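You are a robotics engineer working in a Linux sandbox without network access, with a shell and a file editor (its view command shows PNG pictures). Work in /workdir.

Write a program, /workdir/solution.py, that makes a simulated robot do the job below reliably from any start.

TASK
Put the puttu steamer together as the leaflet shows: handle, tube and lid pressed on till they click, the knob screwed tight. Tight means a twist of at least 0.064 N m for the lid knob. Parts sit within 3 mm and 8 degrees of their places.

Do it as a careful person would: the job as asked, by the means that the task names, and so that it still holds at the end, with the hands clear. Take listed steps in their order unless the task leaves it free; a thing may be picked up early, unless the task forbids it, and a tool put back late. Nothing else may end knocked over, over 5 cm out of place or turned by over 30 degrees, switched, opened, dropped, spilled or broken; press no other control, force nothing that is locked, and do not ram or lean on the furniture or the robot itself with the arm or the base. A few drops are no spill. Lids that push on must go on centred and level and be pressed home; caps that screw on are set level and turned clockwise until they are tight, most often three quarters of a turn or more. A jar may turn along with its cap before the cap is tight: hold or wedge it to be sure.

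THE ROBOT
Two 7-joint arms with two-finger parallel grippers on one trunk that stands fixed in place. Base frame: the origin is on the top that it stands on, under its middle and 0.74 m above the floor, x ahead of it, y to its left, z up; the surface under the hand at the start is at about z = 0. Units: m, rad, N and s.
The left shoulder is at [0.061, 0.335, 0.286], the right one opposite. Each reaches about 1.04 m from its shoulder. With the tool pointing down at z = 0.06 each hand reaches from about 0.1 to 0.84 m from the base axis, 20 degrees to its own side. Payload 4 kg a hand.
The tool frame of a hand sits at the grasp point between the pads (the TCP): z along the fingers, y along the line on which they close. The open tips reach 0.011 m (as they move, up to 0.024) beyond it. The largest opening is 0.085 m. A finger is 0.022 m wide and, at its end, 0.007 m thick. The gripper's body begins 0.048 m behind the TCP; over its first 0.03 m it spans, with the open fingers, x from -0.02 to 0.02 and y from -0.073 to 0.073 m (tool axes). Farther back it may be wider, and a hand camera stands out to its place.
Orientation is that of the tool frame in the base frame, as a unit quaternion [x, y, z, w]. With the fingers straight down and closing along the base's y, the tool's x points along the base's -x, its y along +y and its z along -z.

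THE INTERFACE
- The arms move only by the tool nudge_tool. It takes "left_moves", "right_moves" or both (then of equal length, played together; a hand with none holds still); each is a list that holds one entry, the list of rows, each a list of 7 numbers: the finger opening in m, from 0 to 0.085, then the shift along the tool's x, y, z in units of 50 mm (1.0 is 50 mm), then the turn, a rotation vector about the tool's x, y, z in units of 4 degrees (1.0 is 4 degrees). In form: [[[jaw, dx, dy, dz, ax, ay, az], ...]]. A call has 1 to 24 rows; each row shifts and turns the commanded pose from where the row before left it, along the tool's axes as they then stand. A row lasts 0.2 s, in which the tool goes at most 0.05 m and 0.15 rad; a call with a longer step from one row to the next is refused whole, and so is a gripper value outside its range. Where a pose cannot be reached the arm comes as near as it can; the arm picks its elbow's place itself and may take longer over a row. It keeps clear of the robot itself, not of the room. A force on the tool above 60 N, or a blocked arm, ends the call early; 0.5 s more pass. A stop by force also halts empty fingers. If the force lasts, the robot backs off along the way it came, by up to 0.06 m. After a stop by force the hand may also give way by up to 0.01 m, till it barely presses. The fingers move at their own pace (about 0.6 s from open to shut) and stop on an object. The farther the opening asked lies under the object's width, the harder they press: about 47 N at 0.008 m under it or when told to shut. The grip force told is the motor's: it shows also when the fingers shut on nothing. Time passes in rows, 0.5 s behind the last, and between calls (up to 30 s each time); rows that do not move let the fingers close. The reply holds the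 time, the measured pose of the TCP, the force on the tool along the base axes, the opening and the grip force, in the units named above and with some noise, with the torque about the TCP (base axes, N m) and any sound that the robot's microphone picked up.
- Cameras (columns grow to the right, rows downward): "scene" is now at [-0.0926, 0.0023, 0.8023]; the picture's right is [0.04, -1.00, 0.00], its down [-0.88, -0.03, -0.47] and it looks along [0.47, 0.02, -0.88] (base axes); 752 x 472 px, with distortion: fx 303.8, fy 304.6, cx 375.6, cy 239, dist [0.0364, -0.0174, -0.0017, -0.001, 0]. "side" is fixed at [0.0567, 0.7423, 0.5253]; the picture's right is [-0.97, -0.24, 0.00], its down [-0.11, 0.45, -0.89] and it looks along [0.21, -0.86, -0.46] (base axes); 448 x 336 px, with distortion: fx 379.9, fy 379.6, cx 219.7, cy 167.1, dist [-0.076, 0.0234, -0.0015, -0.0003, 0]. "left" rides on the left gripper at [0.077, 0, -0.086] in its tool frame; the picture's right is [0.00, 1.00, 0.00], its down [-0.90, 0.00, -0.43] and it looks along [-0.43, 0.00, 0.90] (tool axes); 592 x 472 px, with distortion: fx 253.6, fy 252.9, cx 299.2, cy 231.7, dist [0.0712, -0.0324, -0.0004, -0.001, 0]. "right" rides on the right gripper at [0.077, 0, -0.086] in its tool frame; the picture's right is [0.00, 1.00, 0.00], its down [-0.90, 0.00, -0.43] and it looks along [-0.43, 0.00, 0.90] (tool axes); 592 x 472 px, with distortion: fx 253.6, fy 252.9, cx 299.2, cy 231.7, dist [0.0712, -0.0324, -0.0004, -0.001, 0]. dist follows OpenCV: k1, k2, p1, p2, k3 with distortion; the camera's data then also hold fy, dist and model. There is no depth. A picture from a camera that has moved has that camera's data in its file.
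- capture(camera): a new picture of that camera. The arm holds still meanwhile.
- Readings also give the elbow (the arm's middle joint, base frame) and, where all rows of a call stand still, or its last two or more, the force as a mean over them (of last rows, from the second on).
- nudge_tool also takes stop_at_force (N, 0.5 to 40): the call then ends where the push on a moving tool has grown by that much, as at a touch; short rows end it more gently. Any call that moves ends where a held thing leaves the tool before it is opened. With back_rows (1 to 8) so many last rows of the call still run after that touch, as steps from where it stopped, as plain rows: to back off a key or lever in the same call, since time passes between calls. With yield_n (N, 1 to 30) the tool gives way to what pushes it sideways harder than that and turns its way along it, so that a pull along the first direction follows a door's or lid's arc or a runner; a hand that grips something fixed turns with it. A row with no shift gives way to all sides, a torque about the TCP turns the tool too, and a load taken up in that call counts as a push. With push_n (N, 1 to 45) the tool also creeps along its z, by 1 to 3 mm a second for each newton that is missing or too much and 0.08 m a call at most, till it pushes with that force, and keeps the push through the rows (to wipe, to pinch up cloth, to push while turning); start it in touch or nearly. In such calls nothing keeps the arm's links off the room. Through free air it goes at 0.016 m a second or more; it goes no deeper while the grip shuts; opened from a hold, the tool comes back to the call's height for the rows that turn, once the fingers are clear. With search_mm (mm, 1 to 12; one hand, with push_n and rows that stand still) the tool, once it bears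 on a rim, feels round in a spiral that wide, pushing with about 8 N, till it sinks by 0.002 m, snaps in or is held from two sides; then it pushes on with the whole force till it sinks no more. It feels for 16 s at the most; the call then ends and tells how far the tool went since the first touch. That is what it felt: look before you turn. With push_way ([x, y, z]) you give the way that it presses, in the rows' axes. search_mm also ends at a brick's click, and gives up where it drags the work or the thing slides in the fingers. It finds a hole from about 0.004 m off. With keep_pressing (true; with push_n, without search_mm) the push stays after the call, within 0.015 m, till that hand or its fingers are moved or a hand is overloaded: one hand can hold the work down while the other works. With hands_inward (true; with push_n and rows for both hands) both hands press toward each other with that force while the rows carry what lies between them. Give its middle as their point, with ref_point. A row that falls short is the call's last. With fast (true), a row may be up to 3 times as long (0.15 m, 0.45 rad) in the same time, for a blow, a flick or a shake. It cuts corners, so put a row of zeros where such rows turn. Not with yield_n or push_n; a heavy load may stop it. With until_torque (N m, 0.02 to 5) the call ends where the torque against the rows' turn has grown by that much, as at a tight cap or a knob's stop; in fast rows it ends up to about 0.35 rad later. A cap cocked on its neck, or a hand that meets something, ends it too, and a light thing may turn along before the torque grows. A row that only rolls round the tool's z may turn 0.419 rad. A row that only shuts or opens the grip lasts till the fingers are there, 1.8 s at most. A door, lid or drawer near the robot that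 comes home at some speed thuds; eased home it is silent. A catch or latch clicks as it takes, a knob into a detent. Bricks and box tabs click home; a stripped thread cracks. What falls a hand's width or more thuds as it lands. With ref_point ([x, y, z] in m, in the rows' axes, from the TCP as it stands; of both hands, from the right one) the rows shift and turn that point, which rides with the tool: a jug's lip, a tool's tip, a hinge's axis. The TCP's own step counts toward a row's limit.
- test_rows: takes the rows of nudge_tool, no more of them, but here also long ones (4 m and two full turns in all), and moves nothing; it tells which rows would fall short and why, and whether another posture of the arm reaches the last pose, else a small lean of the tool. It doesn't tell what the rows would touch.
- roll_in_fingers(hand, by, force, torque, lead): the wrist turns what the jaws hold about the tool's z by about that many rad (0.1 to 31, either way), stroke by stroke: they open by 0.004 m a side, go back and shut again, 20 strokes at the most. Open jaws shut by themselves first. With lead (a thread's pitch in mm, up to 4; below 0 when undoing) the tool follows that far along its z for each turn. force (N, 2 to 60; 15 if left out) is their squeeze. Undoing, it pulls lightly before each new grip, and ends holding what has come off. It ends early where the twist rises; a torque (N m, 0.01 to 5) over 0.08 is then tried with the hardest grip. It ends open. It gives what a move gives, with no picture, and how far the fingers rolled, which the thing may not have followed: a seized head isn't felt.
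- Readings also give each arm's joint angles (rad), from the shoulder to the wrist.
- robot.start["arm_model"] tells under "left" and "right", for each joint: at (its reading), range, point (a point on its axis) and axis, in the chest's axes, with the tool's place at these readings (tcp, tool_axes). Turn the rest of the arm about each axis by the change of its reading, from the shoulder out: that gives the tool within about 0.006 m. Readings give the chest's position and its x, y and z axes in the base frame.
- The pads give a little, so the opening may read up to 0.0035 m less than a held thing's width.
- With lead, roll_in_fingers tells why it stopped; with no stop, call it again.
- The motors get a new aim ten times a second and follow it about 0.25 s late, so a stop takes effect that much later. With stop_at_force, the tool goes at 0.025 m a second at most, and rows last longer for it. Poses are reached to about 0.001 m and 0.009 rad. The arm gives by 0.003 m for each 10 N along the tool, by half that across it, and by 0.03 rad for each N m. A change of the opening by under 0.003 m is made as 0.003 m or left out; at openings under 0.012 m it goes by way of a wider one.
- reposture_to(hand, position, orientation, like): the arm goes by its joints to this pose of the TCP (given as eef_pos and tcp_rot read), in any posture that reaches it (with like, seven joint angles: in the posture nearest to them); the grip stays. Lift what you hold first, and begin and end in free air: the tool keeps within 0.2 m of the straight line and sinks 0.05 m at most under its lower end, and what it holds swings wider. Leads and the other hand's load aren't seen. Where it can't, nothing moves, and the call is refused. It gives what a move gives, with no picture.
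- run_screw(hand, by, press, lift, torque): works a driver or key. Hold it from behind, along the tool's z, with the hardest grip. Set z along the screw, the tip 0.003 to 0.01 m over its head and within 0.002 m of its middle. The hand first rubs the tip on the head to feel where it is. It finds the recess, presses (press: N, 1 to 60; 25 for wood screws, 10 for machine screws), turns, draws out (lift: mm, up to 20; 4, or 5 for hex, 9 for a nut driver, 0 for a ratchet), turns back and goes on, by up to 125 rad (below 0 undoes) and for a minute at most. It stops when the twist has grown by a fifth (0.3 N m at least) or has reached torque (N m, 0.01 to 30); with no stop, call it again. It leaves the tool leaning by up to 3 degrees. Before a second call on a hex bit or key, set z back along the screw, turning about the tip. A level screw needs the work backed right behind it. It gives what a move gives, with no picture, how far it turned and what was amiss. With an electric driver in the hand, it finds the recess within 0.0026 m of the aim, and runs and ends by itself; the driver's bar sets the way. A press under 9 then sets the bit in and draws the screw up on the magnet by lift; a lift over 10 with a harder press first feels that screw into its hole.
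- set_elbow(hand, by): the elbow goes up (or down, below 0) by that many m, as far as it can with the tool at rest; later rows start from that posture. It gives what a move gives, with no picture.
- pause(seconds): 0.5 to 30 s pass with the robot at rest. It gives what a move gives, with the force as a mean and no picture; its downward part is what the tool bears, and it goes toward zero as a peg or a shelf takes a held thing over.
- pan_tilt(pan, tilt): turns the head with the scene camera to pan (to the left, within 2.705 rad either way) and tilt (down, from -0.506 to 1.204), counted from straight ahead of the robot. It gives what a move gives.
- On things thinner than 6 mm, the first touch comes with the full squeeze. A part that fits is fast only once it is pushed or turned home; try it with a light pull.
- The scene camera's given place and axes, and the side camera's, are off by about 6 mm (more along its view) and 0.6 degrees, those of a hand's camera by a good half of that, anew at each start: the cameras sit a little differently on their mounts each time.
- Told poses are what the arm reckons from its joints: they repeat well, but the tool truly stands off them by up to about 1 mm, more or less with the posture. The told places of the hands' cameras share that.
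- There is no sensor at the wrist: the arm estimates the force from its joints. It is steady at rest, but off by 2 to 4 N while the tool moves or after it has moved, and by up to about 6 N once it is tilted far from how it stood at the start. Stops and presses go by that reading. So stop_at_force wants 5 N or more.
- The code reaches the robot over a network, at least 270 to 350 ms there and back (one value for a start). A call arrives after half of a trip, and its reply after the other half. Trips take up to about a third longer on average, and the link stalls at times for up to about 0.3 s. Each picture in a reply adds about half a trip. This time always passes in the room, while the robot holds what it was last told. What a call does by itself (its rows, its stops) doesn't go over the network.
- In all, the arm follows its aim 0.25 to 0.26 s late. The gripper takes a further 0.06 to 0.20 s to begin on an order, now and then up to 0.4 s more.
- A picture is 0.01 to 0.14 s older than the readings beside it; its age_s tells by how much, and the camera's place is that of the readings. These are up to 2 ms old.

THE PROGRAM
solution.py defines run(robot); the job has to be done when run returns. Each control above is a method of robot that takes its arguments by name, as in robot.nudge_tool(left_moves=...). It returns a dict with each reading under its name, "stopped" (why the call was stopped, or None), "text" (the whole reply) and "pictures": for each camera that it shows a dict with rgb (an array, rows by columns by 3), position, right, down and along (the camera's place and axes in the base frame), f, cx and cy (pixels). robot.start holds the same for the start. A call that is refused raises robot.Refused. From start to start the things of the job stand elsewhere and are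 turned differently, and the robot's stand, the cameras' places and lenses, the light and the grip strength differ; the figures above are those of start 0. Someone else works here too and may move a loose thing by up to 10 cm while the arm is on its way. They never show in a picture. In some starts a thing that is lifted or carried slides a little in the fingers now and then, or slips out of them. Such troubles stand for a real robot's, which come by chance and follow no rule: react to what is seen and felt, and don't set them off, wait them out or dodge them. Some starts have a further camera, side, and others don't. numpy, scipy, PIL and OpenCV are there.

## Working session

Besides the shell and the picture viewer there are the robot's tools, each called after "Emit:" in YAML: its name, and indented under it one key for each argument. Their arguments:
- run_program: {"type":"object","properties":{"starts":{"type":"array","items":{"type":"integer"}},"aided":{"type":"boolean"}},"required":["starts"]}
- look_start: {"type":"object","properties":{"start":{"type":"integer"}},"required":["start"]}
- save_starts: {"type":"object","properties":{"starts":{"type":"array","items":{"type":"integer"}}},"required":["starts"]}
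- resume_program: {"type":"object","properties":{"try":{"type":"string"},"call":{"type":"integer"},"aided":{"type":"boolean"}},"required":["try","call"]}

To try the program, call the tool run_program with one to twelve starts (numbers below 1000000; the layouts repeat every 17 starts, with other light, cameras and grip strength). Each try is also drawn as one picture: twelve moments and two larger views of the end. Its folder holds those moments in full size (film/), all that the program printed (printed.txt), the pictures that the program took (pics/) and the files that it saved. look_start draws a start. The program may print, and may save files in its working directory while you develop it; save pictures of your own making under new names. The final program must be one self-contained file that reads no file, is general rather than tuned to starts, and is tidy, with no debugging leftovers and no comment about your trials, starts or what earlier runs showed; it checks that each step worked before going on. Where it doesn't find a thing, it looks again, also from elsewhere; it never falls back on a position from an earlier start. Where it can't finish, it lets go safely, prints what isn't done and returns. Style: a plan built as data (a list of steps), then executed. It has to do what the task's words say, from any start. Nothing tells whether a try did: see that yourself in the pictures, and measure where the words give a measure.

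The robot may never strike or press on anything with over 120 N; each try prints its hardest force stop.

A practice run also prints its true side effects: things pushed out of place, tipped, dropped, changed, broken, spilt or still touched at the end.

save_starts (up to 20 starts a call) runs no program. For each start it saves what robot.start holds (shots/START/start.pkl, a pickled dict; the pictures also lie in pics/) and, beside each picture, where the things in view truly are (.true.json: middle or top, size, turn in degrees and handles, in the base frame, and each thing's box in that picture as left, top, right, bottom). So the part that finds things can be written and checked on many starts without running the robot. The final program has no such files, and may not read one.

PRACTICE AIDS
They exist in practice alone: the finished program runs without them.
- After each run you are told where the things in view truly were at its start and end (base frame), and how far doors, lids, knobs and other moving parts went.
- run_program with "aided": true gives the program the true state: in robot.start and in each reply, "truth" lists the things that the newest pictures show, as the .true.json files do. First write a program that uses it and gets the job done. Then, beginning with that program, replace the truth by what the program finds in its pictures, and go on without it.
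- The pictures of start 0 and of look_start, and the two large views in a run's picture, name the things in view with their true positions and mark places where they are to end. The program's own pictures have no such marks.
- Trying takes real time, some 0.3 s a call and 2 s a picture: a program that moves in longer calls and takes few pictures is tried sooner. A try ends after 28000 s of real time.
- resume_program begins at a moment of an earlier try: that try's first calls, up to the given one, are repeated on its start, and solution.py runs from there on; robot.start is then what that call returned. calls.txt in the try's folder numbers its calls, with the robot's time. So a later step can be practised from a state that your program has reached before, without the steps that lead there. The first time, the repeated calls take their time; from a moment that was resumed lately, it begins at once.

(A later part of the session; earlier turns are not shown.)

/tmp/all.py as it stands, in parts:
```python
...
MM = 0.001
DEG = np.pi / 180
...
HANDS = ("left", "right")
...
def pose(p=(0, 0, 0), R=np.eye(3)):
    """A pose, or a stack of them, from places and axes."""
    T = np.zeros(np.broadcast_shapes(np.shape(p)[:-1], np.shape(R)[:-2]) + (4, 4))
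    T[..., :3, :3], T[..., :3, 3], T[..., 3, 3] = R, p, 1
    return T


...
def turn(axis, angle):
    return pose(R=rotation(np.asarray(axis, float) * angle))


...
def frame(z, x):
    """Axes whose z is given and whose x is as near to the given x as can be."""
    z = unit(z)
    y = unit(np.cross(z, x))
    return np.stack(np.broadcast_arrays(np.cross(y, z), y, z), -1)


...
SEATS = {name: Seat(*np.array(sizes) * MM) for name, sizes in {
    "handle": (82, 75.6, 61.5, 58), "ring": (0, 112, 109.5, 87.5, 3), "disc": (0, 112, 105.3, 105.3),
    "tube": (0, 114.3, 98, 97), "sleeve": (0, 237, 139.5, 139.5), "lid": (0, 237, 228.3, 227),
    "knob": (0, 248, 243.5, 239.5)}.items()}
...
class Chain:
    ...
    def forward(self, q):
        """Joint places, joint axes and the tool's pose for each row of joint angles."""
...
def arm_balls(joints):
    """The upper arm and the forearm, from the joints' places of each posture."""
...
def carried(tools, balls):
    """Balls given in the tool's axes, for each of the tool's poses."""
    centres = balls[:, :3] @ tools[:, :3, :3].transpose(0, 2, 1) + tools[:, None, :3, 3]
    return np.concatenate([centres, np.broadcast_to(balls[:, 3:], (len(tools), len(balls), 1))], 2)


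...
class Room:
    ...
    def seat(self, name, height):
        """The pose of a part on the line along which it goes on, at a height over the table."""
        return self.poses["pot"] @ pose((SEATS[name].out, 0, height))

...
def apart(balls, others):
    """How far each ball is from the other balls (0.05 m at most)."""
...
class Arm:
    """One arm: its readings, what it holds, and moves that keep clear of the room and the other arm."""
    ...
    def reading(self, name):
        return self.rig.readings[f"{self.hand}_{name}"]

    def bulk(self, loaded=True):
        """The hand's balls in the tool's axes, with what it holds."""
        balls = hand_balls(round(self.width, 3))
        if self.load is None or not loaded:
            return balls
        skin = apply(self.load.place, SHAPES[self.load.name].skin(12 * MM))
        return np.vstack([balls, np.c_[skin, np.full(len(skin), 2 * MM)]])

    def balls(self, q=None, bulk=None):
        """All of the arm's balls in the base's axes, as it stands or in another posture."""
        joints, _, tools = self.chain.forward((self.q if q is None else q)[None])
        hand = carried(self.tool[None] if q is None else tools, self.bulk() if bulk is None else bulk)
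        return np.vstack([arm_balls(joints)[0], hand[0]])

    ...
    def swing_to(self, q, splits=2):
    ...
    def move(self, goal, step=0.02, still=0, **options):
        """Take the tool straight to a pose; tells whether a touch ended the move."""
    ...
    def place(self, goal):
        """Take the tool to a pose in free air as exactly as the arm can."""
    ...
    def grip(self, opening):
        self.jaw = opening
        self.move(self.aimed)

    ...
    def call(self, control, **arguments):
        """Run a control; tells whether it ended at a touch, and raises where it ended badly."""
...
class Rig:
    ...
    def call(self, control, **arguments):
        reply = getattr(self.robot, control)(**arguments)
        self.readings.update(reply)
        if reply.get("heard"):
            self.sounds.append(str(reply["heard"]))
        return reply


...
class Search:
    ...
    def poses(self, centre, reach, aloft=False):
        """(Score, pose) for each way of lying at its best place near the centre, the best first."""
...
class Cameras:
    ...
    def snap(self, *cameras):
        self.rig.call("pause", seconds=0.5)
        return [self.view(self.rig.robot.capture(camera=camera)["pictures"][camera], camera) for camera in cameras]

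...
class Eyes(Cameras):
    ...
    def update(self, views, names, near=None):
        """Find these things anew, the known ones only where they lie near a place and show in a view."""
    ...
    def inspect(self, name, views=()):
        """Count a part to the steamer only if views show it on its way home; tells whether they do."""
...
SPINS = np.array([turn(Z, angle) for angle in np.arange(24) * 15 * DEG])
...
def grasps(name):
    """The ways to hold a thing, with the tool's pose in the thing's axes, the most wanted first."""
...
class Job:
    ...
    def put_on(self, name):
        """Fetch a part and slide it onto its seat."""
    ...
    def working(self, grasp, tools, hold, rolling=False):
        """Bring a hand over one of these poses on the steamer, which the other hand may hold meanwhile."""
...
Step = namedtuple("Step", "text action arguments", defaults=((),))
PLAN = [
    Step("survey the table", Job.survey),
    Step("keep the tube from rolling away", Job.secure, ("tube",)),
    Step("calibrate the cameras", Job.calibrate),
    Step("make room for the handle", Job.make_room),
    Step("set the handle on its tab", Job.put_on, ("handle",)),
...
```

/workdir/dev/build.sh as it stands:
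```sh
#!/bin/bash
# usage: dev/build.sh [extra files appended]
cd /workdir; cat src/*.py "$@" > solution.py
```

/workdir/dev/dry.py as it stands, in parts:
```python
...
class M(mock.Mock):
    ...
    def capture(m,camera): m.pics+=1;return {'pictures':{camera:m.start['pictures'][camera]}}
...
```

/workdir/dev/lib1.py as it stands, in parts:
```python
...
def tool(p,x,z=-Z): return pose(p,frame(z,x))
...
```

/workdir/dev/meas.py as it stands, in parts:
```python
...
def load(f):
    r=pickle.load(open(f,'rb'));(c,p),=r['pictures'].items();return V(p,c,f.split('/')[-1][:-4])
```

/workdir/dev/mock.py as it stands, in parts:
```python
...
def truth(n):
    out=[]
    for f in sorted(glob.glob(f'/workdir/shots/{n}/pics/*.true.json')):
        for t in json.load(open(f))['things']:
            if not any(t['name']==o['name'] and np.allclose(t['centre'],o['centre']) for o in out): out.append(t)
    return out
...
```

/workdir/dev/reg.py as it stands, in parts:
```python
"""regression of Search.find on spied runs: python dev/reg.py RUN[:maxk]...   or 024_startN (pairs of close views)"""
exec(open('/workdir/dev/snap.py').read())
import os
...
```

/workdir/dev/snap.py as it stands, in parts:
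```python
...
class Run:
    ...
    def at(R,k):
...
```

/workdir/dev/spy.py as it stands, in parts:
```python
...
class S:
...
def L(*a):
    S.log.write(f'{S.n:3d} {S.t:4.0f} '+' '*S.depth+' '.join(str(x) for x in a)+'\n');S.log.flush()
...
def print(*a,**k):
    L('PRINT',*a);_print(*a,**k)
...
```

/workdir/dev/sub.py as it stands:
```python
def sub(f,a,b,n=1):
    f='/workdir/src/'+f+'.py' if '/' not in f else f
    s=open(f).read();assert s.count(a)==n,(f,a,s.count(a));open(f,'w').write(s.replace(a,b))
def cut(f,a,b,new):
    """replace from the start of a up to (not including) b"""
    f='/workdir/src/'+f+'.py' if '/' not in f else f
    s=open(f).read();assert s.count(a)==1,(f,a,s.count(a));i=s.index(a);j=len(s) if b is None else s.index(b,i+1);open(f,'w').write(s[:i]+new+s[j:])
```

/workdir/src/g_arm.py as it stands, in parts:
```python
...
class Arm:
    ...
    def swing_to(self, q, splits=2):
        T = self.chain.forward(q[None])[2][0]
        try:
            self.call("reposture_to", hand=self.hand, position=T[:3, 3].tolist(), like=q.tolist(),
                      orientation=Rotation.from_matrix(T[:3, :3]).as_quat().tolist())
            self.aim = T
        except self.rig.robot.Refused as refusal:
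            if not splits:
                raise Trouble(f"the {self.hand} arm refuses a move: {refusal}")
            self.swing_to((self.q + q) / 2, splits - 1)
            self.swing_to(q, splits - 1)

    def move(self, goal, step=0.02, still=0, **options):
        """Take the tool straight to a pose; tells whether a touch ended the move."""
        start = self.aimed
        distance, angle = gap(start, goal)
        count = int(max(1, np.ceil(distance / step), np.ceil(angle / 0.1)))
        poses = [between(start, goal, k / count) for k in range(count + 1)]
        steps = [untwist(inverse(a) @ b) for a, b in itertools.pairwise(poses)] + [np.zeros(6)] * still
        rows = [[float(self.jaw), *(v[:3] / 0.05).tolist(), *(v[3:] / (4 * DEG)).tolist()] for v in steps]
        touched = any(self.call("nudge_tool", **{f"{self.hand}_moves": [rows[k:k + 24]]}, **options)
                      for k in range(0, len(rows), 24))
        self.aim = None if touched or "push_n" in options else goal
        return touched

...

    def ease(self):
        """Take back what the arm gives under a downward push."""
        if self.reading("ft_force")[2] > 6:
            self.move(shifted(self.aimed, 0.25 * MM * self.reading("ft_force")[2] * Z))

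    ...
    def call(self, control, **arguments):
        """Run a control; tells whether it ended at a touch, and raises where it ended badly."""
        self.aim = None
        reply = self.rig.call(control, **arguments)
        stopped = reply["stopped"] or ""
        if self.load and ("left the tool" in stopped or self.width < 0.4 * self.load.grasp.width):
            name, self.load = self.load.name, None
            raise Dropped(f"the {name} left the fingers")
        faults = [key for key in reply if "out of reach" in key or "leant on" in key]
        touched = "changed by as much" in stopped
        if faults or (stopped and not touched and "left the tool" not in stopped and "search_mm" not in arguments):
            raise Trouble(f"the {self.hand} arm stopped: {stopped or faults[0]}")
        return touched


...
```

```bash
cd /workdir; for d in 030_start17 030_start1; do echo $d; grep -A400 "knob experiment" runs/$d/log.txt | grep -E "EXP|roll_in" | sed 's/  */ /g; s/> roll_in_fingers//' | cut -c1-330; done
```

```text
030_start17
472 837 EXP start knob -100 lid 91 tube -138 pot -108 0.255 M 0.02 ff 47.0
473 897  left {'by': 15} z 276.9 F [-2.7 -1.7 -0.1] w 38.4 {'fingers rolled': 12.741, 'strokes': 5}
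475 897 EXP {'by': 15, 'force': 15, 'torque': 0.1, 'lead': 1} knob -110 lid 91 tube -138 pot -108 0.253 M 0.04 ff 0.0
476 918  left {'by': 4} z 276.3 F [-2.2 0.8 -0.3] w 38.4 {'fingers rolled': 3.997, 'strokes': 2}
478 918 EXP {'by': 4, 'force': 15, 'torque': 0.1, 'lead': 1} knob 21 lid 91 tube -138 pot -108 0.252 M 0.01 ff 0.0
479 943  left {'by': 3} z 275.8 F [-1.9 1. -1.2] w 38.4 {'fingers rolled': 3.002, 'strokes': 3}
481 943 EXP {'by': 3, 'force': 15, 'torque': 0.1, 'lead': 1} knob -151 lid 91 tube -138 pot -108 0.252 M -0.11 ff 0.0
482 959  left {'by': 3} z 276.5 F [-0.5 1.5 1.9] w 25.6 {'stopped': 'it has come off its thread and is still held', 'heard': 'pop', 'fingers rolled': 2.443, 'strokes': 2}
484 959 EXP {'by': 3, 'force': 15, 'torque': 0.1, 'lead': 1} knob 69 lid 91 tube -138 pot -108 0.253 M 0.03 ff 46.8
485 984  left {'by': 3} z 276.5 F [-0.9 -1. 0.4] w 38.4 {'fingers rolled': 3.002, 'strokes': 3}
487 984 EXP {'by': 3, 'force': 15, 'torque': 0.1, 'lead': 1} knob -103 lid -67 tube -138 pot -108 0.253 M -0.06 ff 0.0
488 1009  left {'by': 3} z 277.2 F [ 0.4 -0.5 0.3] w 38.4 {'fingers rolled': 3.002, 'strokes': 3}
490 1009 EXP {'by': 3, 'force': 15, 'torque': 0.07, 'lead': 1} knob 84 lid 140 tube -138 pot -108 0.253 M -0.07 ff 0.0
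491 1035  left {'by': 3} z 278.6 F [-1.1 0.4 -0.6] w 38.4 {'fingers rolled': 3.002, 'strokes': 3}
493 1035 EXP {'by': 3, 'force': 15, 'torque': 0.1, 'lead': 1} knob -88 lid 12 tube -137 pot -108 0.253 M 0.07 ff 0.0
494 1060  left {'by': 3} z 278.8 F [ 0. -0.9 -0.9] w 38.4 {'fingers rolled': 3.002, 'strokes': 3}
496 1060 EXP {'by': 3, 'force': 15, 'torque': 0.1, 'lead': 1} knob 99 lid -143 tube -137 pot -108 0.253 M 0.01 ff 0.0
497 1086  left {'by': 3} z 279.0 F [-0.1 -1.5 -1.8] w 37.9 {'fingers rolled': 3.002, 'strokes': 3}
499 1086 EXP {'by': 3, 'force': 15, 'torque': 0.1} knob -73 lid 52 tube -137 pot -108 0.253 M 0.06 ff 0.2
500 1111  left {'by': 3} z 279.1 F [-0.9 -0.7 -0.9] w 37.9 {'fingers rolled': 3.002, 'strokes': 3}
502 1111 EXP {'by': 3, 'force': 15, 'lead': 1} knob 115 lid -75 tube -137 pot -108 0.253 M -0.01 ff 0.1
503 1134  left {'by': 2} z 279.1 F [-0.9 0.7 0.2] w 38.4 {'fingers rolled': 2.007, 'strokes': 3}
505 1134 EXP {'by': 2, 'force': 15, 'torque': 0.15, 'lead': 1} knob 1 lid 171 tube -137 pot -108 0.253 M -0.05 ff 0.0
506 1157  left {'by': 2} z 280.0 F [ 1.3 -1.1 -0.4] w 38.4 {'fingers rolled': 2.007, 'strokes': 3}
508 1157 EXP {'by': 2, 'force': 15, 'torque': 0.2, 'lead': 1} knob -113 lid 58 tube -137 pot -108 0.253 M 0.01 ff 0.2
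509 1173  left {'by': 2} z 280.3 F [-0.6 0.5 -0.3] w 38.4 {'fingers rolled': 2.007, 'strokes': 2}
511 1173 EXP {'by': 2, 'force': 15, 'torque': 0.3, 'lead': 1} knob 132 lid -56 tube -137 pot -108 0.253 M -0.02 ff 0.1
512 1195  left {'by': 2} z 281.0 F [0.4 0.2 0. ] w 38.4 {'fingers rolled': 2.007, 'strokes': 2}
514 1195 EXP {'by': 2, 'force': 15, 'torque': 0.5, 'lead': 1} knob 17 lid -170 tube -137 pot -108 0.253 M 0.07 ff 0.1
515 1217  left {'by': 2} z 282.2 F [ 0.6 0.3 -0.4] w 38.4 {'fingers rolled': 2.007, 'strokes': 2}
517 1217 EXP {'by': 2, 'force': 15, 'torque': 0.8, 'lead': 1} knob -97 lid 75 tube -137 pot -108 0.253 M -0.03 ff 0.1
518 1220  left {'by': 2} z 285.7 F [-1.4 1. 0.8] w 0.0 {'stopped': 'the grip shut on nothing'}
520 1220 EXP {'by': 2, 'force': 15, 'torque': 1.5, 'lead': 1} knob -99 lid 75 tube -137 pot -108 0.251 M 0.04 ff 34.6
030_start1
510 922 EXP start knob -46 lid 64 tube 53 pot -28 0.255 M 0.06 ff 39.9
511 984  right {'by': 15} z 277.8 F [-0.2 1.2 1.2] w 38.4 {'fingers rolled': 14.992, 'strokes': 6}
513 984 EXP {'by': 15, 'force': 15, 'torque': 0.1, 'lead': 1} knob 174 lid 64 tube 53 pot -28 0.253 M -0.04 ff 0.0
514 1005  right {'by': 4} z 277.3 F [-0.7 1.6 0.4] w 38.4 {'fingers rolled': 3.997, 'strokes': 2}
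516 1005 EXP {'by': 4, 'force': 15, 'torque': 0.1, 'lead': 1} knob -55 lid 64 tube 53 pot -28 0.252 M -0.01 ff 0.0
517 1030  right {'by': 3} z 276.7 F [-1.4 1.1 0.5] w 38.4 {'fingers rolled': 3.002, 'strokes': 3}
519 1030 EXP {'by': 3, 'force': 15, 'torque': 0.1, 'lead': 1} knob 134 lid 64 tube 53 pot -27 0.252 M 0.15 ff 0.1
520 1063  right {'by': 3} z 275.7 F [-0.2 1.7 0.8] w 38.4 {'stopped': 'the twist at the wrist rose to the torque asked for', 'fingers rolled': 2.618, 'strokes': 4}
522 1063 EXP {'by': 3, 'force': 15, 'torque': 0.1, 'lead': 1} knob -40 lid 63 tube 53 pot -27 0.251 M 0.06 ff 0.1
523 1075  right {'by': 3} z 275.8 F [-0.2 1.2 -0.2] w 38.4 {'stopped': 'the twist at the wrist rose to the torque asked for', 'fingers rolled': 0.035, 'strokes': 2}
525 1075 EXP {'by': 3, 'force': 15, 'torque': 0.1, 'lead': 1} knob -44 lid 63 tube 53 pot -27 0.251 M 0.02 ff 0.1
526 1088  right {'by': 3} z 275.8 F [0.1 1.4 0.2] w 38.4 {'stopped': 'the twist at the wrist rose to the torque asked for', 'strokes': 2}
528 1088 EXP {'by': 3, 'force': 15, 'torque': 0.07, 'lead': 1} knob -45 lid 62 tube 53 pot -27 0.251 M 0.04 ff 0.0
529 1101  right {'by': 3} z 275.7 F [-0.3 0.7 1.3] w 38.4 {'stopped': 'the twist at the wrist rose to the torque asked for', 'fingers rolled': 0.035, 'strokes': 2}
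531 1101 EXP {'by': 3, 'force': 15, 'torque': 0.1, 'lead': 1} knob -48 lid 60 tube 53 pot -27 0.251 M 0.08 ff 0.0
532 1119  right {'by': 3} z 275.7 F [-0.7 2.2 0.7] w 38.4 {'stopped': 'the twist at the wrist rose to the torque asked for', 'fingers rolled': 0.035, 'strokes': 2}
534 1119 EXP {'by': 3, 'force': 15, 'torque': 0.1, 'lead': 1} knob -52 lid 57 tube 53 pot -27 0.251 M 0.02 ff 0.0
535 1138  right {'by': 3} z 275.9 F [-1.1 1.5 0.3] w 38.4 {'stopped': 'the twist at the wrist rose to the torque asked for', 'fingers rolled': 0.035, 'strokes': 2}
537 1138 EXP {'by': 3, 'force': 15, 'torque': 0.1} knob -56 lid 54 tube 53 pot -27 0.251 M 0.14 ff 0.1
538 1173  right {'by': 3} z 275.8 F [-0.8 1.4 0.5] w 38.4 {'stopped': 'it turns too hard, or the strokes slip, at about 0.60 N m', 'fingers rolled': 0.262, 'strokes': 4}
540 1173 EXP {'by': 3, 'force': 15, 'lead': 1} knob -67 lid 41 tube 53 pot -27 0.251 M 0.02 ff 0.1
541 1186  right {'by': 2} z 275.8 F [0.2 0.7 0.9] w 38.4 {'stopped': 'the twist at the wrist rose to the torque asked for', 'fingers rolled': 0.035, 'strokes': 2}
543 1186 EXP {'by': 2, 'force': 15, 'torque': 0.15, 'lead': 1} knob -72 lid 37 tube 53 pot -27 0.251 M 0.11 ff 0.0
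544 1199  right {'by': 2} z 275.7 F [-0.2 0.7 0.6] w 38.4 {'stopped': 'the twist at the wrist rose to the torque asked for', 'fingers rolled': 0.035, 'strokes': 2}
546 1199 EXP {'by': 2, 'force': 15, 'torque': 0.2, 'lead': 1} knob -75 lid 34 tube 53 pot -27 0.251 M 0.04 ff 0.0
547 1212  right {'by': 2} z 275.7 F [-0.8 0.9 0.9] w 38.4 {'stopped': 'the twist at the wrist rose to the torque asked for', 'fingers rolled': 0.035, 'strokes': 2}
549 1212 EXP {'by': 2, 'force': 15, 'torque': 0.3, 'lead': 1} knob -78 lid 30 tube 53 pot -27 0.251 M -0.03 ff 0.1
550 1225  right {'by': 2} z 275.8 F [-0.1 0.4 0.3] w 38.4 {'stopped': 'the twist at the wrist rose to the torque asked for', 'fingers rolled': 0.14, 'strokes': 2}
552 1225 EXP {'by': 2, 'force': 15, 'torque': 0.5, 'lead': 1} knob -84 lid 24 tube 53 pot -27 0.251 M 0.04 ff 0.1
553 1247  right {'by': 2} z 275.6 F [-1.3 0.8 0.3] w 38.4 {'fingers rolled': 2.007, 'strokes': 3}
555 1247 EXP {'by': 2, 'force': 15, 'torque': 0.8, 'lead': 1} knob -161 lid -51 tube 53 pot -27 0.251 M 0.01 ff 0.0
556 1271  right {'by': 2} z 275.7 F [-0.5 1.6 -0.4] w 38.4 {'fingers rolled': 2.007, 'strokes': 3}
558 1271 EXP {'by': 2, 'force': 15, 'torque': 1.5, 'lead': 1} knob 156 lid -95 tube 53 pot -27 0.251 M 0.02 ff 0.1
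```

View /workdir/runs/030_start1/film.png

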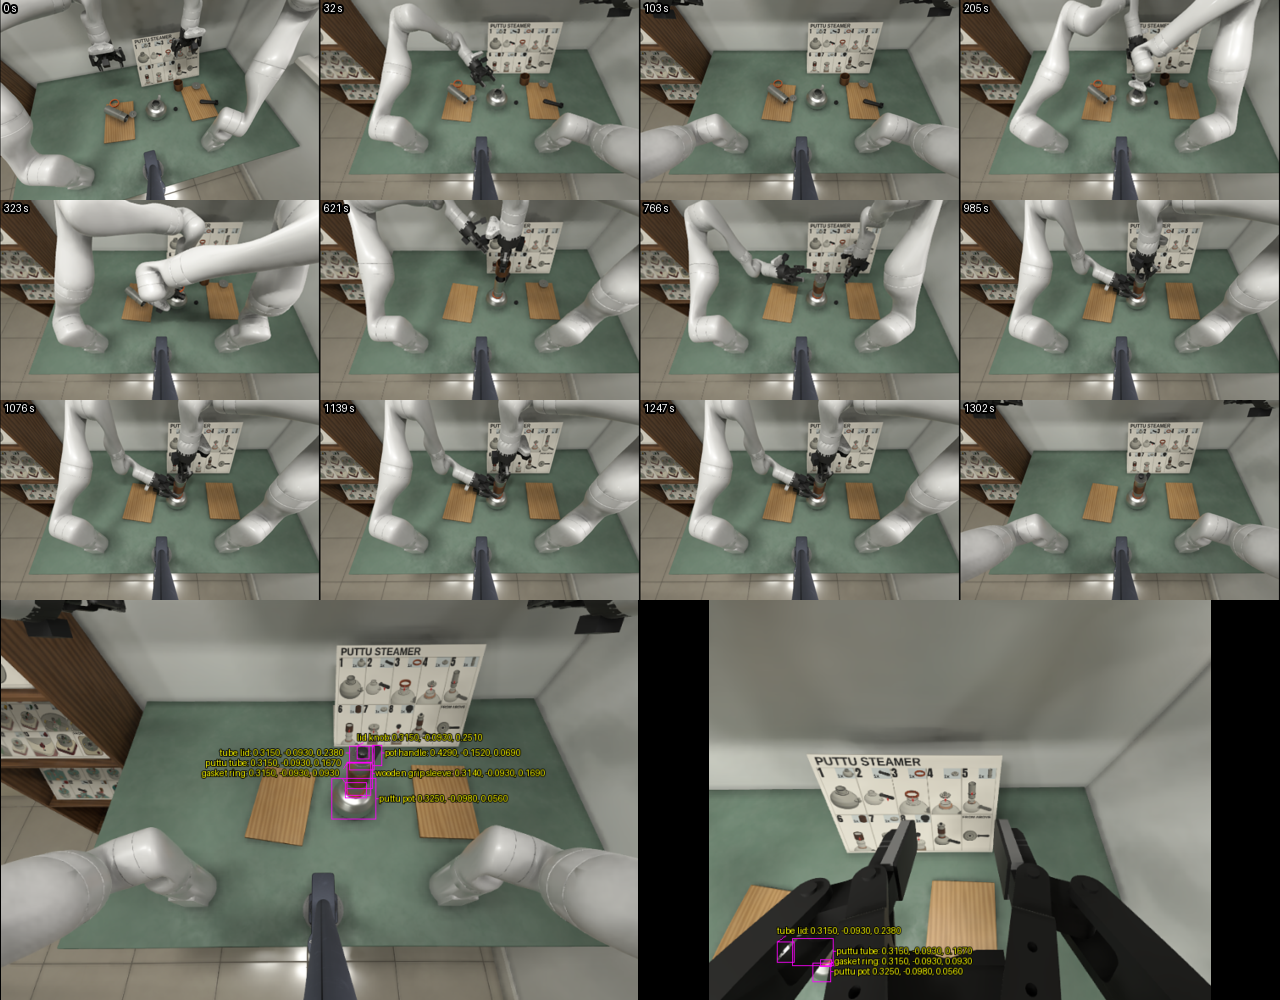

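```bash
cd /workdir; python - <<'E'
import pickle,numpy as np
np.set_printoptions(precision=2,suppress=True,linewidth=200)
from scipy.spatial.transform import Rotation
for d,n in (('030_start17',9),('028_start0',3),('030_start1',5)):
    R=pickle.load(open(f'runs/{d}/spy.pkl','rb'))['replies'];i=next(k for k,r in enumerate(R) if r[1]=='roll_in_fingers');h=R[i][2]['hand'];o='left' if h=='right' else 'right';print(d,h)
    rs=[R[i-3]]+[r for r in R[i:] if r[1]=='roll_in_fingers'][:n]
    for r in rs:
        x=r[3];print(r[0],r[1][:5],np.array(x[h+'_eef_pos'])*1e3,'z',Rotation.from_quat(x[h+'_tcp_rot']).as_matrix()[:2,2]*57.3,'q',np.array(x[h+'_joint angles'])[4:],'M',np.array(x[h+'_torque']),'| o',np.array(x[o+'_eef_pos'])*1e3,np.array(x[o+'_ft_force']),x.get('heard',''))
    if d=='030_start17': print([r for r in rs if r[3].get('heard')][0][3]['text'][:900])
E
grep -B22 "EXP start" runs/030_start17/log.txt | sed 's/  */ /g' | cut -c1-200
```

```text
030_start17 left
470 nudge [238.4 -26.3 278.8] z [-0.19  0.18] q [-0.01  1.23  2.64] M [ 0.29 -0.23  0.02] | o [245.1 -34.7 122.5] [-2.4 -1.2  2.1] 
473 roll_ [238.8 -26.3 276.9] z [0.35 0.85] q [0.31 1.28 2.5 ] M [ 0.17 -0.43  0.04] | o [245.1 -34.6 122.5] [-0.1  0.3  0.4] 
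476 roll_ [238.8 -26.4 276.3] z [0.25 0.4 ] q [0.67 1.46 2.96] M [-0.19 -0.27  0.01] | o [245.2 -34.4 122.5] [0.3 2.4 2.7] 
479 roll_ [238.8 -26.7 275.8] z [0.15 0.17] q [0.67 1.45 2.84] M [-0.19 -0.3  -0.11] | o [245.2 -34.5 122.5] [-0.1  3.5  2.9] 
482 roll_ [238.8 -27.2 276.5] z [0.66 0.08] q [0.76 1.52 3.08] M [-0.26 -0.14  0.03] | o [245.4 -34.5 122.5] [-0.8  0.8  2.5] pop
485 roll_ [238.9 -26.8 276.5] z [ 0.88 -0.14] q [0.74 1.5  2.98] M [ 0.22 -0.12 -0.06] | o [245.2 -34.6 122.5] [-1.1  1.5  2. ] 
488 roll_ [238.6 -26.5 277.2] z [ 0.97 -0.48] q [0.73 1.49 2.85] M [ 0.03 -0.11 -0.07] | o [245.1 -34.5 122.5] [0.1 1.2 1.6] 
491 roll_ [238.4 -26.3 278.6] z [ 0.62 -0.69] q [0.68 1.45 2.77] M [-0.03 -0.19  0.07] | o [245.1 -34.5 122.5] [-0.4  2.1  3.1] 
494 roll_ [238.2 -25.9 278.8] z [ 0.52 -0.83] q [0.64 1.41 2.69] M [ 0.09 -0.06  0.01] | o [245.1 -34.6 122.5] [1.  0.6 2.3] 
497 roll_ [238.5 -26.2 279. ] z [ 0.35 -0.92] q [0.63 1.41 2.56] M [ 0.11 -0.13  0.06] | o [245.1 -34.6 122.6] [-1.8  0.5  0.9] 
time_s: 959.0
left_eef_pos: [0.2388, -0.0272, 0.2765]
left_tcp_rot: [0.792, 0.611, 0.005, 0.003]
left_ft_force: [-0.5, 1.5, 1.9]
left_torque: [-0.26, -0.14, 0.03]
left_gripper_width: 0.0256
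left_finger_force: 46.8
left_joint angles: [0.257, 0.752, -1.576, 1.646, 0.763, 1.525, 3.084]
left_elbow: [0.3361, 0.2698, 0.598]
right_eef_pos: [0.2454, -0.0345, 0.1225]
right_tcp_rot: [0.744, -0.341, -0.522, -0.238]
right_ft_force: [-0.8, 0.8, 2.5]
right_torque: [-0.08, -0.6, 0.0]
right_gripper_width: 0.0516
right_finger_force: 46.4
right_joint angles: [0.164, 0.929, -0.044, 2.065, -0.995, 1.272, -0.155]
right_elbow: [0.3931, -0.2801, 0.538]
chest position: [-0.0, -0.0, 0.2857]
chest axes: [[1.0, 0.0, 0.0], [0.0, 1.0, 0.0], [0.0, 0.0, 1.0]]
head pan, tilt: [0.0, 1.101]
heard: pop
fingers rolled: 2.443
strokes: 2
stopped: it has come off its thread and is still held
028_start0 left
527 nudge [239.1 -23.9 301.4] z [-0.06  0.15] q [ 0.01  1.3  -0.27] M [-0.3  -0.25  0.25] | o [245.6 -32.3 122.9] [ 1.7 -1.2 -0.9] 
530 roll_ [238.6 -24.5 277.1] z [ 0.45 -0.52] q [0.68 1.44 3.06] M [ 0.05 -0.24  0.05] | o [245.7 -32.3 122.9] [ 1.3 -2.6 -2.1] 
531 roll_ [238.7 -24.1 276.9] z [ 0.12 -0.66] q [0.66 1.43 3.08] M [ 0.05 -0.11  0.25] | o [245.6 -32.3 123. ] [ 0.5 -1.3 -2.9] 
030_start1 right
508 nudge [314.9 -92.1 279.5] z [-0.16 -0.02] q [0.01 1.2  1.01] M [-0.34  0.12  0.06] | o [318.2 -82.6 122.3] [ 3.  -0.1  1.9] 
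511 roll_ [314.4 -92.3 277.8] z [ 0.14 -0.29] q [ 0.02  1.2  -1.46] M [-0.22 -0.03 -0.04] | o [318.1 -82.6 122.3] [ 2.3 -1.9  3.2] 
514 roll_ [314.8 -92.3 277.3] z [-0.16 -0.17] q [ 0.01  1.2  -2.28] M [-0.12  0.09 -0.01] | o [318.1 -82.6 122.3] [ 1.3 -1.8  0.7] 
517 roll_ [314.6 -93.  276.7] z [-0.4  -0.12] q [ 0.01  1.2  -2.14] M [-0.05 -0.05  0.15] | o [318.  -82.7 122.3] [2.5 1.7 1.1] 
520 roll_ [314.6 -93.  275.7] z [-0.46  0.34] q [ 0.01  1.19 -2.01] M [-0.1   0.14  0.06] | o [318.1 -82.7 122.3] [ 1.4 -0.7  1.9] 
523 roll_ [314.5 -93.  275.8] z [-0.45  0.35] q [ 0.01  1.19 -2.06] M [-0.14  0.1   0.02] | o [318.  -82.7 122.3] [ 0.9 -1.4  1.5] 
442 797 gauge #88 left cpu105
442 797 . knob s0.39 w0.39 l1.00 ev40 lead999 @[239.5 -25.5 265.2] e[0.5 0.5 0.2] tilt 0.1/0.0 | pot s0.49 w0.48 l1.00 ev611 lead999 @[219.9 -82.2 123.5] e[-0.7 0.4] yaw-0.1 2
442 797 . knob s0.39 w0.39 l1.00 ev38 lead999 @[239.5 -25.5 265.2] e[0.5 0.5 0.2] tilt 0.1/0.0 | pot s0.49 w0.49 l1.00 ev620 lead999 @[219.9 -82.2 123.5] e[-0.7 0.4] yaw-0.1 2
446 804 > nudge_tool left {'stop_at_force': 5} z 279.2 F [ 0. -0.5 -0.3] w 26.0 {}
449 806 gauge #89 left cpu106
449 806 . knob s0.41 w0.33 l1.00 ev50 lead999 @[239.8 -26. 254.6] e[ 0.8 0. -0.4] tilt 0.8/0.0 | pot s0.50 w0.48 l1.00 ev651 lead999 @[219.6 -82. 123.6] e[-0. 1.6] yaw-0.1 2
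454 811 inspect knob cpu106
454 811 examine #90 knob cpu106
454 811 . pot s0.51 w0.48 l1.00 ev653 lead999 @[219.3 -82.5 123.7] e[-0.3 1.1] yaw-0.1 2
454 811 . pot s0.53 w0.51 l1.00 ev680 lead999 @[219.3 -82.5 123.7] e[-0.3 1.1] yaw-0.1 | knob s0.32 w0.27 l1.00 ev8 lead999 @[240. -27.5 250.6] e[ 1. -0.5 -4.4] tilt 4.4/0.0 2
454 811 . pot s0.54 w0.51 l1.00 ev694 lead999 @[219.3 -82.5 123.7] e[-0.3 1.1] yaw-0.0 | knob s0.45 w0.38 l1.00 ev73 lead999 @[238.9 -26.8 254.5] e[-0.1 0.2 -0.5] tilt 0.2/0.0 2
454 811 . pot s0.54 w0.51 l1.00 ev702 lead999 @[219.4 -82.5 123.7] e[-0.2 1.1] yaw-0.1 | knob s0.32 w0.31 l1.00 ev12 lead999 @[237.9 -26.1 257.8] e[-1.1 0.9 2.8] tilt 1.1/0.0 2
454 811 = True [ 0. 0. 243.2]
454 811 ===== knob experiment cpu107
459 820 confirm #91 pot cpu108
459 820 . pot s0.35 w0.35 l1.00 ev146 lead999 @[219. -83.2 132.8] e[-0.6 0.2] yaw-0.2 1
461 824 > nudge_tool right {'stop_at_force': 9} z 122.5 F [0.2 0.3 1.8] w 79.2 {}
462 826 held right w51.6/52.0 lean70 tilt70 off [ 0.3 -0.1 -0. ]
467 831 confirm #92 pot cpu108
467 831 . pot s0.53 w0.53 l1.00 ev377 lead999 @[218.5 -82.3 132.9] e[-0.8 1.2] yaw-1.1 1
469 835 > nudge_tool left {'stop_at_force': 9} z 278.3 F [-1.9 -0.5 0.3] w 46.4 {}
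470 837 held left w26.0/26.0 lean0 tilt0 off [-0.1 0. -0.2]
472 837 EXP start knob -100 lid 91 tube -138 pot -108 0.255 M 0.02 ff 47.0
```

```bash
cd /workdir; cat src/d_kin.py | sed -n 1,60p; grep -rhoE "stopped[^']{0,20}'?: '?[^']*(torque|twist)[^']*" runs/0[01]*/printed.txt runs/02[0-3]*/printed.txt 2>/dev/null | sed 's/[0-9.]\+/N/g' | sort | uniq -c | sort -rn | head -5; python - <<'E'
import pickle,numpy as np
s=pickle.load(open('/workdir/shots/0/start.pkl','rb'))
for h in ('left','right'):
    m=s['arm_model'][h];js=m['joints'] if 'joints' in m else m
    print(h,[ (j['range']) for j in js][-3:],js[-1]['axis'],m.get('tool_axes'))
E
grep -B6 -A3 "REFUSED" runs/030_start1/log.txt | sed 's/  */ /g' | cut -c1-170 | head -30
```

```text
# ---------------------------------------------------------------- the arms' kinematics

def about(axis, angles):
    """Rotation matrices about one axis for an array of angles."""
    K = np.array([[0, -axis[2], axis[1]], [axis[2], 0, -axis[0]], [-axis[1], axis[0], 0]])
    return np.eye(3) + np.sin(angles)[:, None, None] * K + (1 - np.cos(angles))[:, None, None] * (K @ K)


def wrap(a):
    return (a + np.pi) % (2 * np.pi) - np.pi


class Chain:
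    """A seven-joint arm whose joints turn about z and y in turn when it stands upright."""

    def __init__(self, model, chest):
        self.points = apply(chest, model["point"])
        self.axes = unit(np.array(model["axis"]) @ chest[:3, :3].T)
        self.tool = chest @ pose(model["tcp"], frame(model["tool_axes"][2], model["tool_axes"][0]))
        self.low, self.high = np.array(model["range"]).T
        points, axes, tool = self.forward(-np.array([model["at"]]))
        self.points, self.axes, self.tool = points[0], axes[0], tool[0]
        self.signs = np.sign([axis @ (Y if k % 2 else Z) for k, axis in enumerate(self.axes)])
        self.shoulder = np.r_[self.points[0, :2], self.points[1, 2]]
        self.upper, self.lower, self.hand = np.diff(np.r_[self.points[1::2, 2], self.tool[2, 3]])

    def forward(self, q):
        """Joint places, joint axes and the tool's pose for each row of joint angles."""
        R, p = np.tile(np.eye(3), (len(q), 1, 1)), np.zeros((len(q), 3))
        points, axes = [], []
        for k in range(7):
            points.append(R @ self.points[k] + p)
            axes.append(R @ self.axes[k])
            R = R @ about(self.axes[k], q[:, k])
            p = points[-1] - R @ self.points[k]
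        tool = np.tile(np.eye(4), (len(q), 1, 1))
        tool[:, :3, :3], tool[:, :3, 3] = R @ self.tool[:3, :3], R @ self.tool[:3, 3] + p
        return np.stack(points, 1), np.stack(axes, 1), tool

    def settle(self, q, goals, rounds=5):
        """The postures nearest to q that reach the goals, and which of them do."""
        for k in range(rounds + 1):
            points, axes, tool = self.forward(q)
            spin = 0.5 * np.cross(tool[:, :3, :3], goals[:, :3, :3], axis=1).sum(2)
            error = np.c_[goals[:, :3, 3] - tool[:, :3, 3], spin]
            if k == rounds:
                return q, abs(error).max(1) < 1e-3
            J = np.concatenate([np.cross(axes, tool[:, None, :3, 3] - points), axes], 2)
            step = J @ np.linalg.solve(J.transpose(0, 2, 1) @ J + 2e-5 * np.eye(6), error[..., None])
            q = q + np.clip(step[..., 0], -0.4, 0.4)

    def solve(self, goals, swivel, flip):
        """Postures for the goals, the elbow swung from its top by swivel, the wrist bent by flip's sign."""
        reach = goals[:, :3, 3] - self.hand * goals[:, :3, 2] - self.shoulder
        d, way = np.linalg.norm(reach, axis=1), unit(reach)
        along = np.clip((self.upper ** 2 - self.lower ** 2 + d * d) / (2 * d), -self.upper, self.upper)
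        top = unit(Z - way * way[:, 2:])
        out = top * np.cos(swivel)[:, None] + np.cross(way, top) * np.sin(swivel)[:, None]
306 581 meas #68 lid 2 -> lid s0.58 w0.57 l1.00 ev200 lead124 @[ 431.5 -399.9 20.9] e[ 0.5 -0.9 -0.1] tilt 0.8/0.0
306 581 meas #69 knob 2 -> knob s0.57 w0.54 l0.66 ev122 lead127 @[ 302.6 -213.3 10.9] e[-1.4 0.7 -0.1] tilt 178.9/180.0
311 591 confirm #71 sleeve cpu107
311 591 . sleeve s0.59 w0.53 l1.00 ev710 lead999 @[ 455.9 -278.6 34.5] e[-0.1 0.4 0.5] tilt 11.1/11.0 3
313 595 > nudge_tool right {'stop_at_force': 9} z 65.0 F [-1.2 1.1 -0.4] w 82.0 {}
314 597 held right w60.0/60.0 lean0 tilt11 off [ 0.1 -0.3 0.4]
323 612 REFUSED reposture_to it found no way there; nothing moved
325 615 REFUSED reposture_to it found no way there; nothing moved
327 617 REFUSED reposture_to it found no way there; nothing moved
327 617 PRINT slide the sleeve onto the tube: the left arm refuses a move: it found no way there; nothing moved
327 617 recover cpu108
327 617 locate pot cpu108
330 621 meas #72 pot 1 -> pot s0.43 w0.43 l1.00 ev259 lead999 @[ 368.5 -119.6 119. ] e[-0.5 -0.2] yaw-0.6
335 634 meas #73 pot 2 -> pot s0.49 w0.42 l0.48 ev651 lead999 @[ 368.2 -119.6 118.5] e[-0.4 -0.4] yaw-0.4
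344 659 REFUSED reposture_to it found no way there; nothing moved
346 661 REFUSED reposture_to it found no way there; nothing moved
350 666 gauge #74 right cpu115
350 666 . sleeve s0.55 w0.54 l1.00 ev348 lead999 @[315.3 -92.1 309.2] e[ 0.3 -0.1 0.2] tilt 0.2/0.0 | pot s0.46 w0.41 l1.00 ev478 lead999 @[ 368.5 -118.8 118.5] e[-0.2 0.
350 666 engage right cpu116
--
424 781 find #90 pot 2 -> pot s0.32 w0.30 l0.38 ev75 lead999 @[ 371.1 -111.7 123.7] e[-0.7 0.6] yaw+7.7
436 809 confirm #92 knob cpu126
436 809 . knob s0.52 w0.44 l1.00 ev224 lead999 @[ 303.5 -213.6 10.7] e[-0.5 0.4 -0.3] tilt 177.9/180.0 3
438 813 > nudge_tool left {'stop_at_force': 9} z 38.0 F [0.1 0.5 3. ] w 37.6 {}
439 814 held left w15.9/15.4 lean180 tilt2 off [-0.1 -0.3 0.1]
441 818 hand_over left cpu126
444 823 REFUSED reposture_to it found no way there; nothing moved
453 838 gauge #93 left cpu126
453 838 . knob s0.39 w0.36 l1.00 ev37 lead999 @[439.8 -27.6 219.2] e[-0.2 -0.6 0.2] tilt 86.4/89.0 2
453 838 . knob s0.40 w0.36 l1.00 ev42 lead999 @[439.9 -26.9 219.5] e[-0.1 0.1 0.5] tilt 91.5/89.0 2Traceback (most recent call last):
  File "<stdin>", line 5, in <module>
TypeError: string indices must be integers, not 'str'
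```

```bash
cd /workdir; export OMP_NUM_THREADS=1; cat > /tmp/a.py <<'E'
exec(open('/workdir/dev/snap.py').read())
R=Run('030_start1');j,s,a=R.at(0)
for arm in j.rig.arms: print(arm.hand,arm.chain.signs,arm.chain.low,arm.chain.high)
for n,name,k,x in R.replies:
    if 318<=n<=328 or 341<=n<=348 or 442<=n<=446:
        h=k.get('hand','left');arm=j.rig.arms[HANDS.index(h)];j.rig.readings.update(x);q=arm.q
        links=arm_balls(arm.chain.forward(q[None])[0])[0];hb=carried(arm.tool[None],arm.bulk())[0];ob=arm.other.balls()
        print(n,name[:6],h[0],q,arm.tool[:3,3],'links-other %.3f fixed %.3f hand-other %.3f fixed %.3f'%(apart(links,ob).min(),apart(links[2:],j.rig.fixed).min(),apart(hb,ob).min(),apart(hb,j.rig.fixed).min()))
E
python /tmp/a.py; grep -c REFUSED runs/02[6-9]*/log.txt runs/030*/log.txt; grep -rhE -o "stopped: .*(torque|twist).*" runs/*/printed.txt | sed 's/[0-9.]\+/N/g' | sort | uniq -c | sort -rn | head -5
```

```text
left [-1.  1.  1.  1.  1.  1.  1.] [-3.05 -2.2  -3.05  0.03 -3.05 -2.04 -3.05] [3.05 2.2  3.05 2.53 3.05 2.04 3.05]
right [ 1.  1. -1.  1. -1.  1. -1.] [-3.05 -2.2  -3.05  0.03 -3.05 -2.04 -3.05] [3.05 2.2  3.05 2.53 3.05 2.04 3.05]
318 repost r [ 0.67  0.1  -0.09  1.64  0.01  1.4   0.61] [ 0.32 -0.09  0.34] links-other 0.050 fixed 0.050 hand-other 0.050 fixed 0.050
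319 pause l [-0.37 -0.52  0.02  1.89 -0.39  0.92  0.49] [0.4  0.37 0.53] links-other 0.050 fixed 0.050 hand-other 0.050 fixed 0.050
320 captur l [-0.37 -0.52  0.02  1.89 -0.39  0.92  0.49] [0.4  0.37 0.53] links-other 0.050 fixed 0.050 hand-other 0.050 fixed 0.050
321 repost l [-0.35 -0.16 -0.06  1.81 -0.43  1.08  0.69] [0.45 0.33 0.42] links-other 0.050 fixed 0.050 hand-other 0.050 fixed 0.050
322 repost l [-0.21  0.63 -0.4   1.46 -0.6   1.44  1.26] [0.46 0.1  0.29] links-other 0.050 fixed 0.050 hand-other 0.050 fixed 0.050
324 repost l [-0.13  1.03 -0.57  1.3  -0.67  1.6   1.54] [0.43 0.02 0.26] links-other 0.050 fixed 0.050 hand-other 0.050 fixed 0.050
326 repost l [-0.09  1.23 -0.66  1.21 -0.7   1.68  1.68] [ 0.42 -0.01  0.25] links-other 0.050 fixed 0.050 hand-other 0.050 fixed 0.050
328 repost l [ 0.01  0.85 -0.47  1.26 -0.62  1.39  1.27] [ 0.48 -0.02  0.26] links-other 0.050 fixed 0.050 hand-other 0.050 fixed 0.050
341 captur l [ 0.01  0.85 -0.47  1.26 -0.62  1.39  1.27] [ 0.48 -0.02  0.26] links-other 0.050 fixed 0.050 hand-other 0.050 fixed 0.050
342 repost l [-0.31 -0.14 -0.27  1.88 -0.64  1.32  0.81] [0.35 0.16 0.39] links-other 0.050 fixed 0.050 hand-other 0.050 fixed 0.050
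343 repost l [-0.19  0.64 -0.5   1.51 -0.71  1.55  1.32] [0.39 0.05 0.34] links-other 0.050 fixed 0.050 hand-other 0.050 fixed 0.050
345 repost l [-0.12  1.03 -0.61  1.32 -0.73  1.66  1.58] [0.41 0.01 0.3 ] links-other 0.050 fixed 0.050 hand-other 0.050 fixed 0.050
347 repost l [-0.07  1.23 -0.66  1.23 -0.74  1.72  1.7 ] [ 0.41 -0.01  0.27] links-other 0.050 fixed 0.050 hand-other 0.050 fixed 0.050
348 repost l [-0.02  1.42 -0.69  1.13 -0.78  1.79  1.85] [ 0.41 -0.02  0.24] links-other 0.050 fixed 0.050 hand-other 0.050 fixed 0.050
442 repost l [ 1.05  0.36 -0.17  1.4  -0.07  1.08  2.71] [ 0.24 -0.19  0.33] links-other 0.050 fixed 0.050 hand-other 0.050 fixed 0.050
443 repost l [ 0.6   0.56 -0.2   1.81 -0.75  1.37  2.83] [ 0.14 -0.05  0.24] links-other 0.050 fixed 0.050 hand-other 0.050 fixed 0.050
445 repost l [ 0.37  0.67 -0.24  2.01 -1.07  1.53  2.88] [ 0.15 -0.05  0.3 ] links-other 0.050 fixed 0.050 hand-other 0.050 fixed 0.050
446 repost l [ 0.14  0.78 -0.27  2.21 -1.4   1.69  2.94] [ 0.23 -0.04  0.37] links-other 0.050 fixed 0.050 hand-other 0.050 fixed 0.050
runs/026_start0/log.txt:0
runs/027_start0/log.txt:0
runs/027_start3/log.txt:0
runs/028_start0/log.txt:2
runs/028_start2/log.txt:0
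runs/029_start1/log.txt:0
runs/029_start2/log.txt:0
runs/030_start1/log.txt:7
runs/030_start17/log.txt:2
```

```bash
cd /workdir; export OMP_NUM_THREADS=1 OPENBLAS_NUM_THREADS=1; PYTHONPATH=dev python - <<'E'
from sub import *
cut('g_arm','''        except self.rig.robot.Refused as refusal:''','''    def move(self, goal''','''        except self.rig.robot.Refused:
            if splits:
                self.swing_to((self.q + q) / 2, splits - 1)
                self.swing_to(q, splits - 1)
            else:
                self.move(T)

''')
sub('g_arm','''    def ease(self):''','''    def roll(self, wrist, step=0.3, **options):
        """Turn the hand about its own axis to this angle of the wrist; tells whether a twist ended the turn."""
        angle = wrist - self.chain.signs[6] * self.q[6]
        count = int(np.ceil(abs(angle) / step))
        rows = [[float(self.jaw), 0, 0, 0, 0, 0, float(angle / count / (4 * DEG))] for _ in range(count)]
        return bool(rows) and self.call("nudge_tool", **{f"{self.hand}_moves": [rows[:24]]}, **options)

    def torque(self):
        """The torque on the hand about the vertical, read at rest."""
        return np.mean([self.rig.call("pause", seconds=0.5)[f"{self.hand}_torque"][2] for _ in range(3)])

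    def ease(self):''')
sub('g_arm','''        touched = "changed by as much" in stopped
''','''        touched = "changed by as much" in stopped or "until_torque" in arguments and "torque" in stopped
''')
E
cat > dev/exp_knob.py <<'E'


def screw_exp(self,name):
    self.put_on(name)
    room, grasp = self.room, grasps(name)[0]
    tools = room.poses["pot"] @ room.mounted[name] @ SPINS @ grasp.tool
    with self.working(grasp, tools, "stack", rolling=True) as arm:
        def show(*tag):
            self.rig.robot.capture(camera=arm.hand)
            L('EXP',*tag,*[f"{k} {S.truth[k]['yaw']:.0f}" for k in('knob','lid','tube')],S.truth['knob']['centre'][2],np.round(arm.q[2:],2).tolist())
        def ms(): return [self.rig.call("pause", seconds=0.5)[f"{arm.hand}_torque"][2] for _ in range(3)]
        show('start');total=0
        for k in range(16):
            arm.roll(-1.4)
            tool=pose(room.seat(name,SEATS[name].home)[:3,3]+grasp.tool[:3,3],frame(-Z,arm.tool[:3,0]))
            arm.place(tool);arm.grip(grasp.width-2*MM if k<13 else 0);m0=ms();q0=arm.q[6];ff=arm.reading('finger_force')
            try: st=arm.roll(1.4,0.12 if k!=12 else 0.03,push_n=8,until_torque=0.2)
            except Trouble as e: st='T'
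            turned=abs(arm.q[6]-q0);total+=turned
            m1=ms();arm.ease();m2=ms();arm.grip(grasp.opening);m3=ms()
            show(k,st,f'{turned:.2f} {total:.1f} ff{ff}',m0,m1,m2,m3)
    self.eyes.inspect(name)
PLAN[-2]=Step("knob experiment",screw_exp,("knob",))
E
cat dev/spy.py dev/exp_knob.py > /tmp/extra.py; dev/build.sh /tmp/extra.py; python dev/dry.py 4 2>&1 | tail -5
```

```text
4 [tube 0s] turn15 r:w46 lean25 tilt25 turn0 r:w22 lean45 tilt38 l:w26 lean0 tilt20 [handle 1s] r:w46 lean55 tilt55 [handle 1s] r:w7 lean0 tilt0 [ring 1s] [ring 1s] l:w12 lean20 tilt40 [disc 1s] l:w52 lean60 tilt38 [tube 1s] [tube 0s] r:w60 lean0 tilt0 [sleeve 1s] r:w59 lean0 tilt22 [lid 1s] [lid 0s] l:w26 lean0 tilt0 [knob 1s] r:w52 lean70 tilt70 l:w26 lean0 tilt0 [knob 1s] | calls 310 pics 105 sim 580 cpu 11
```

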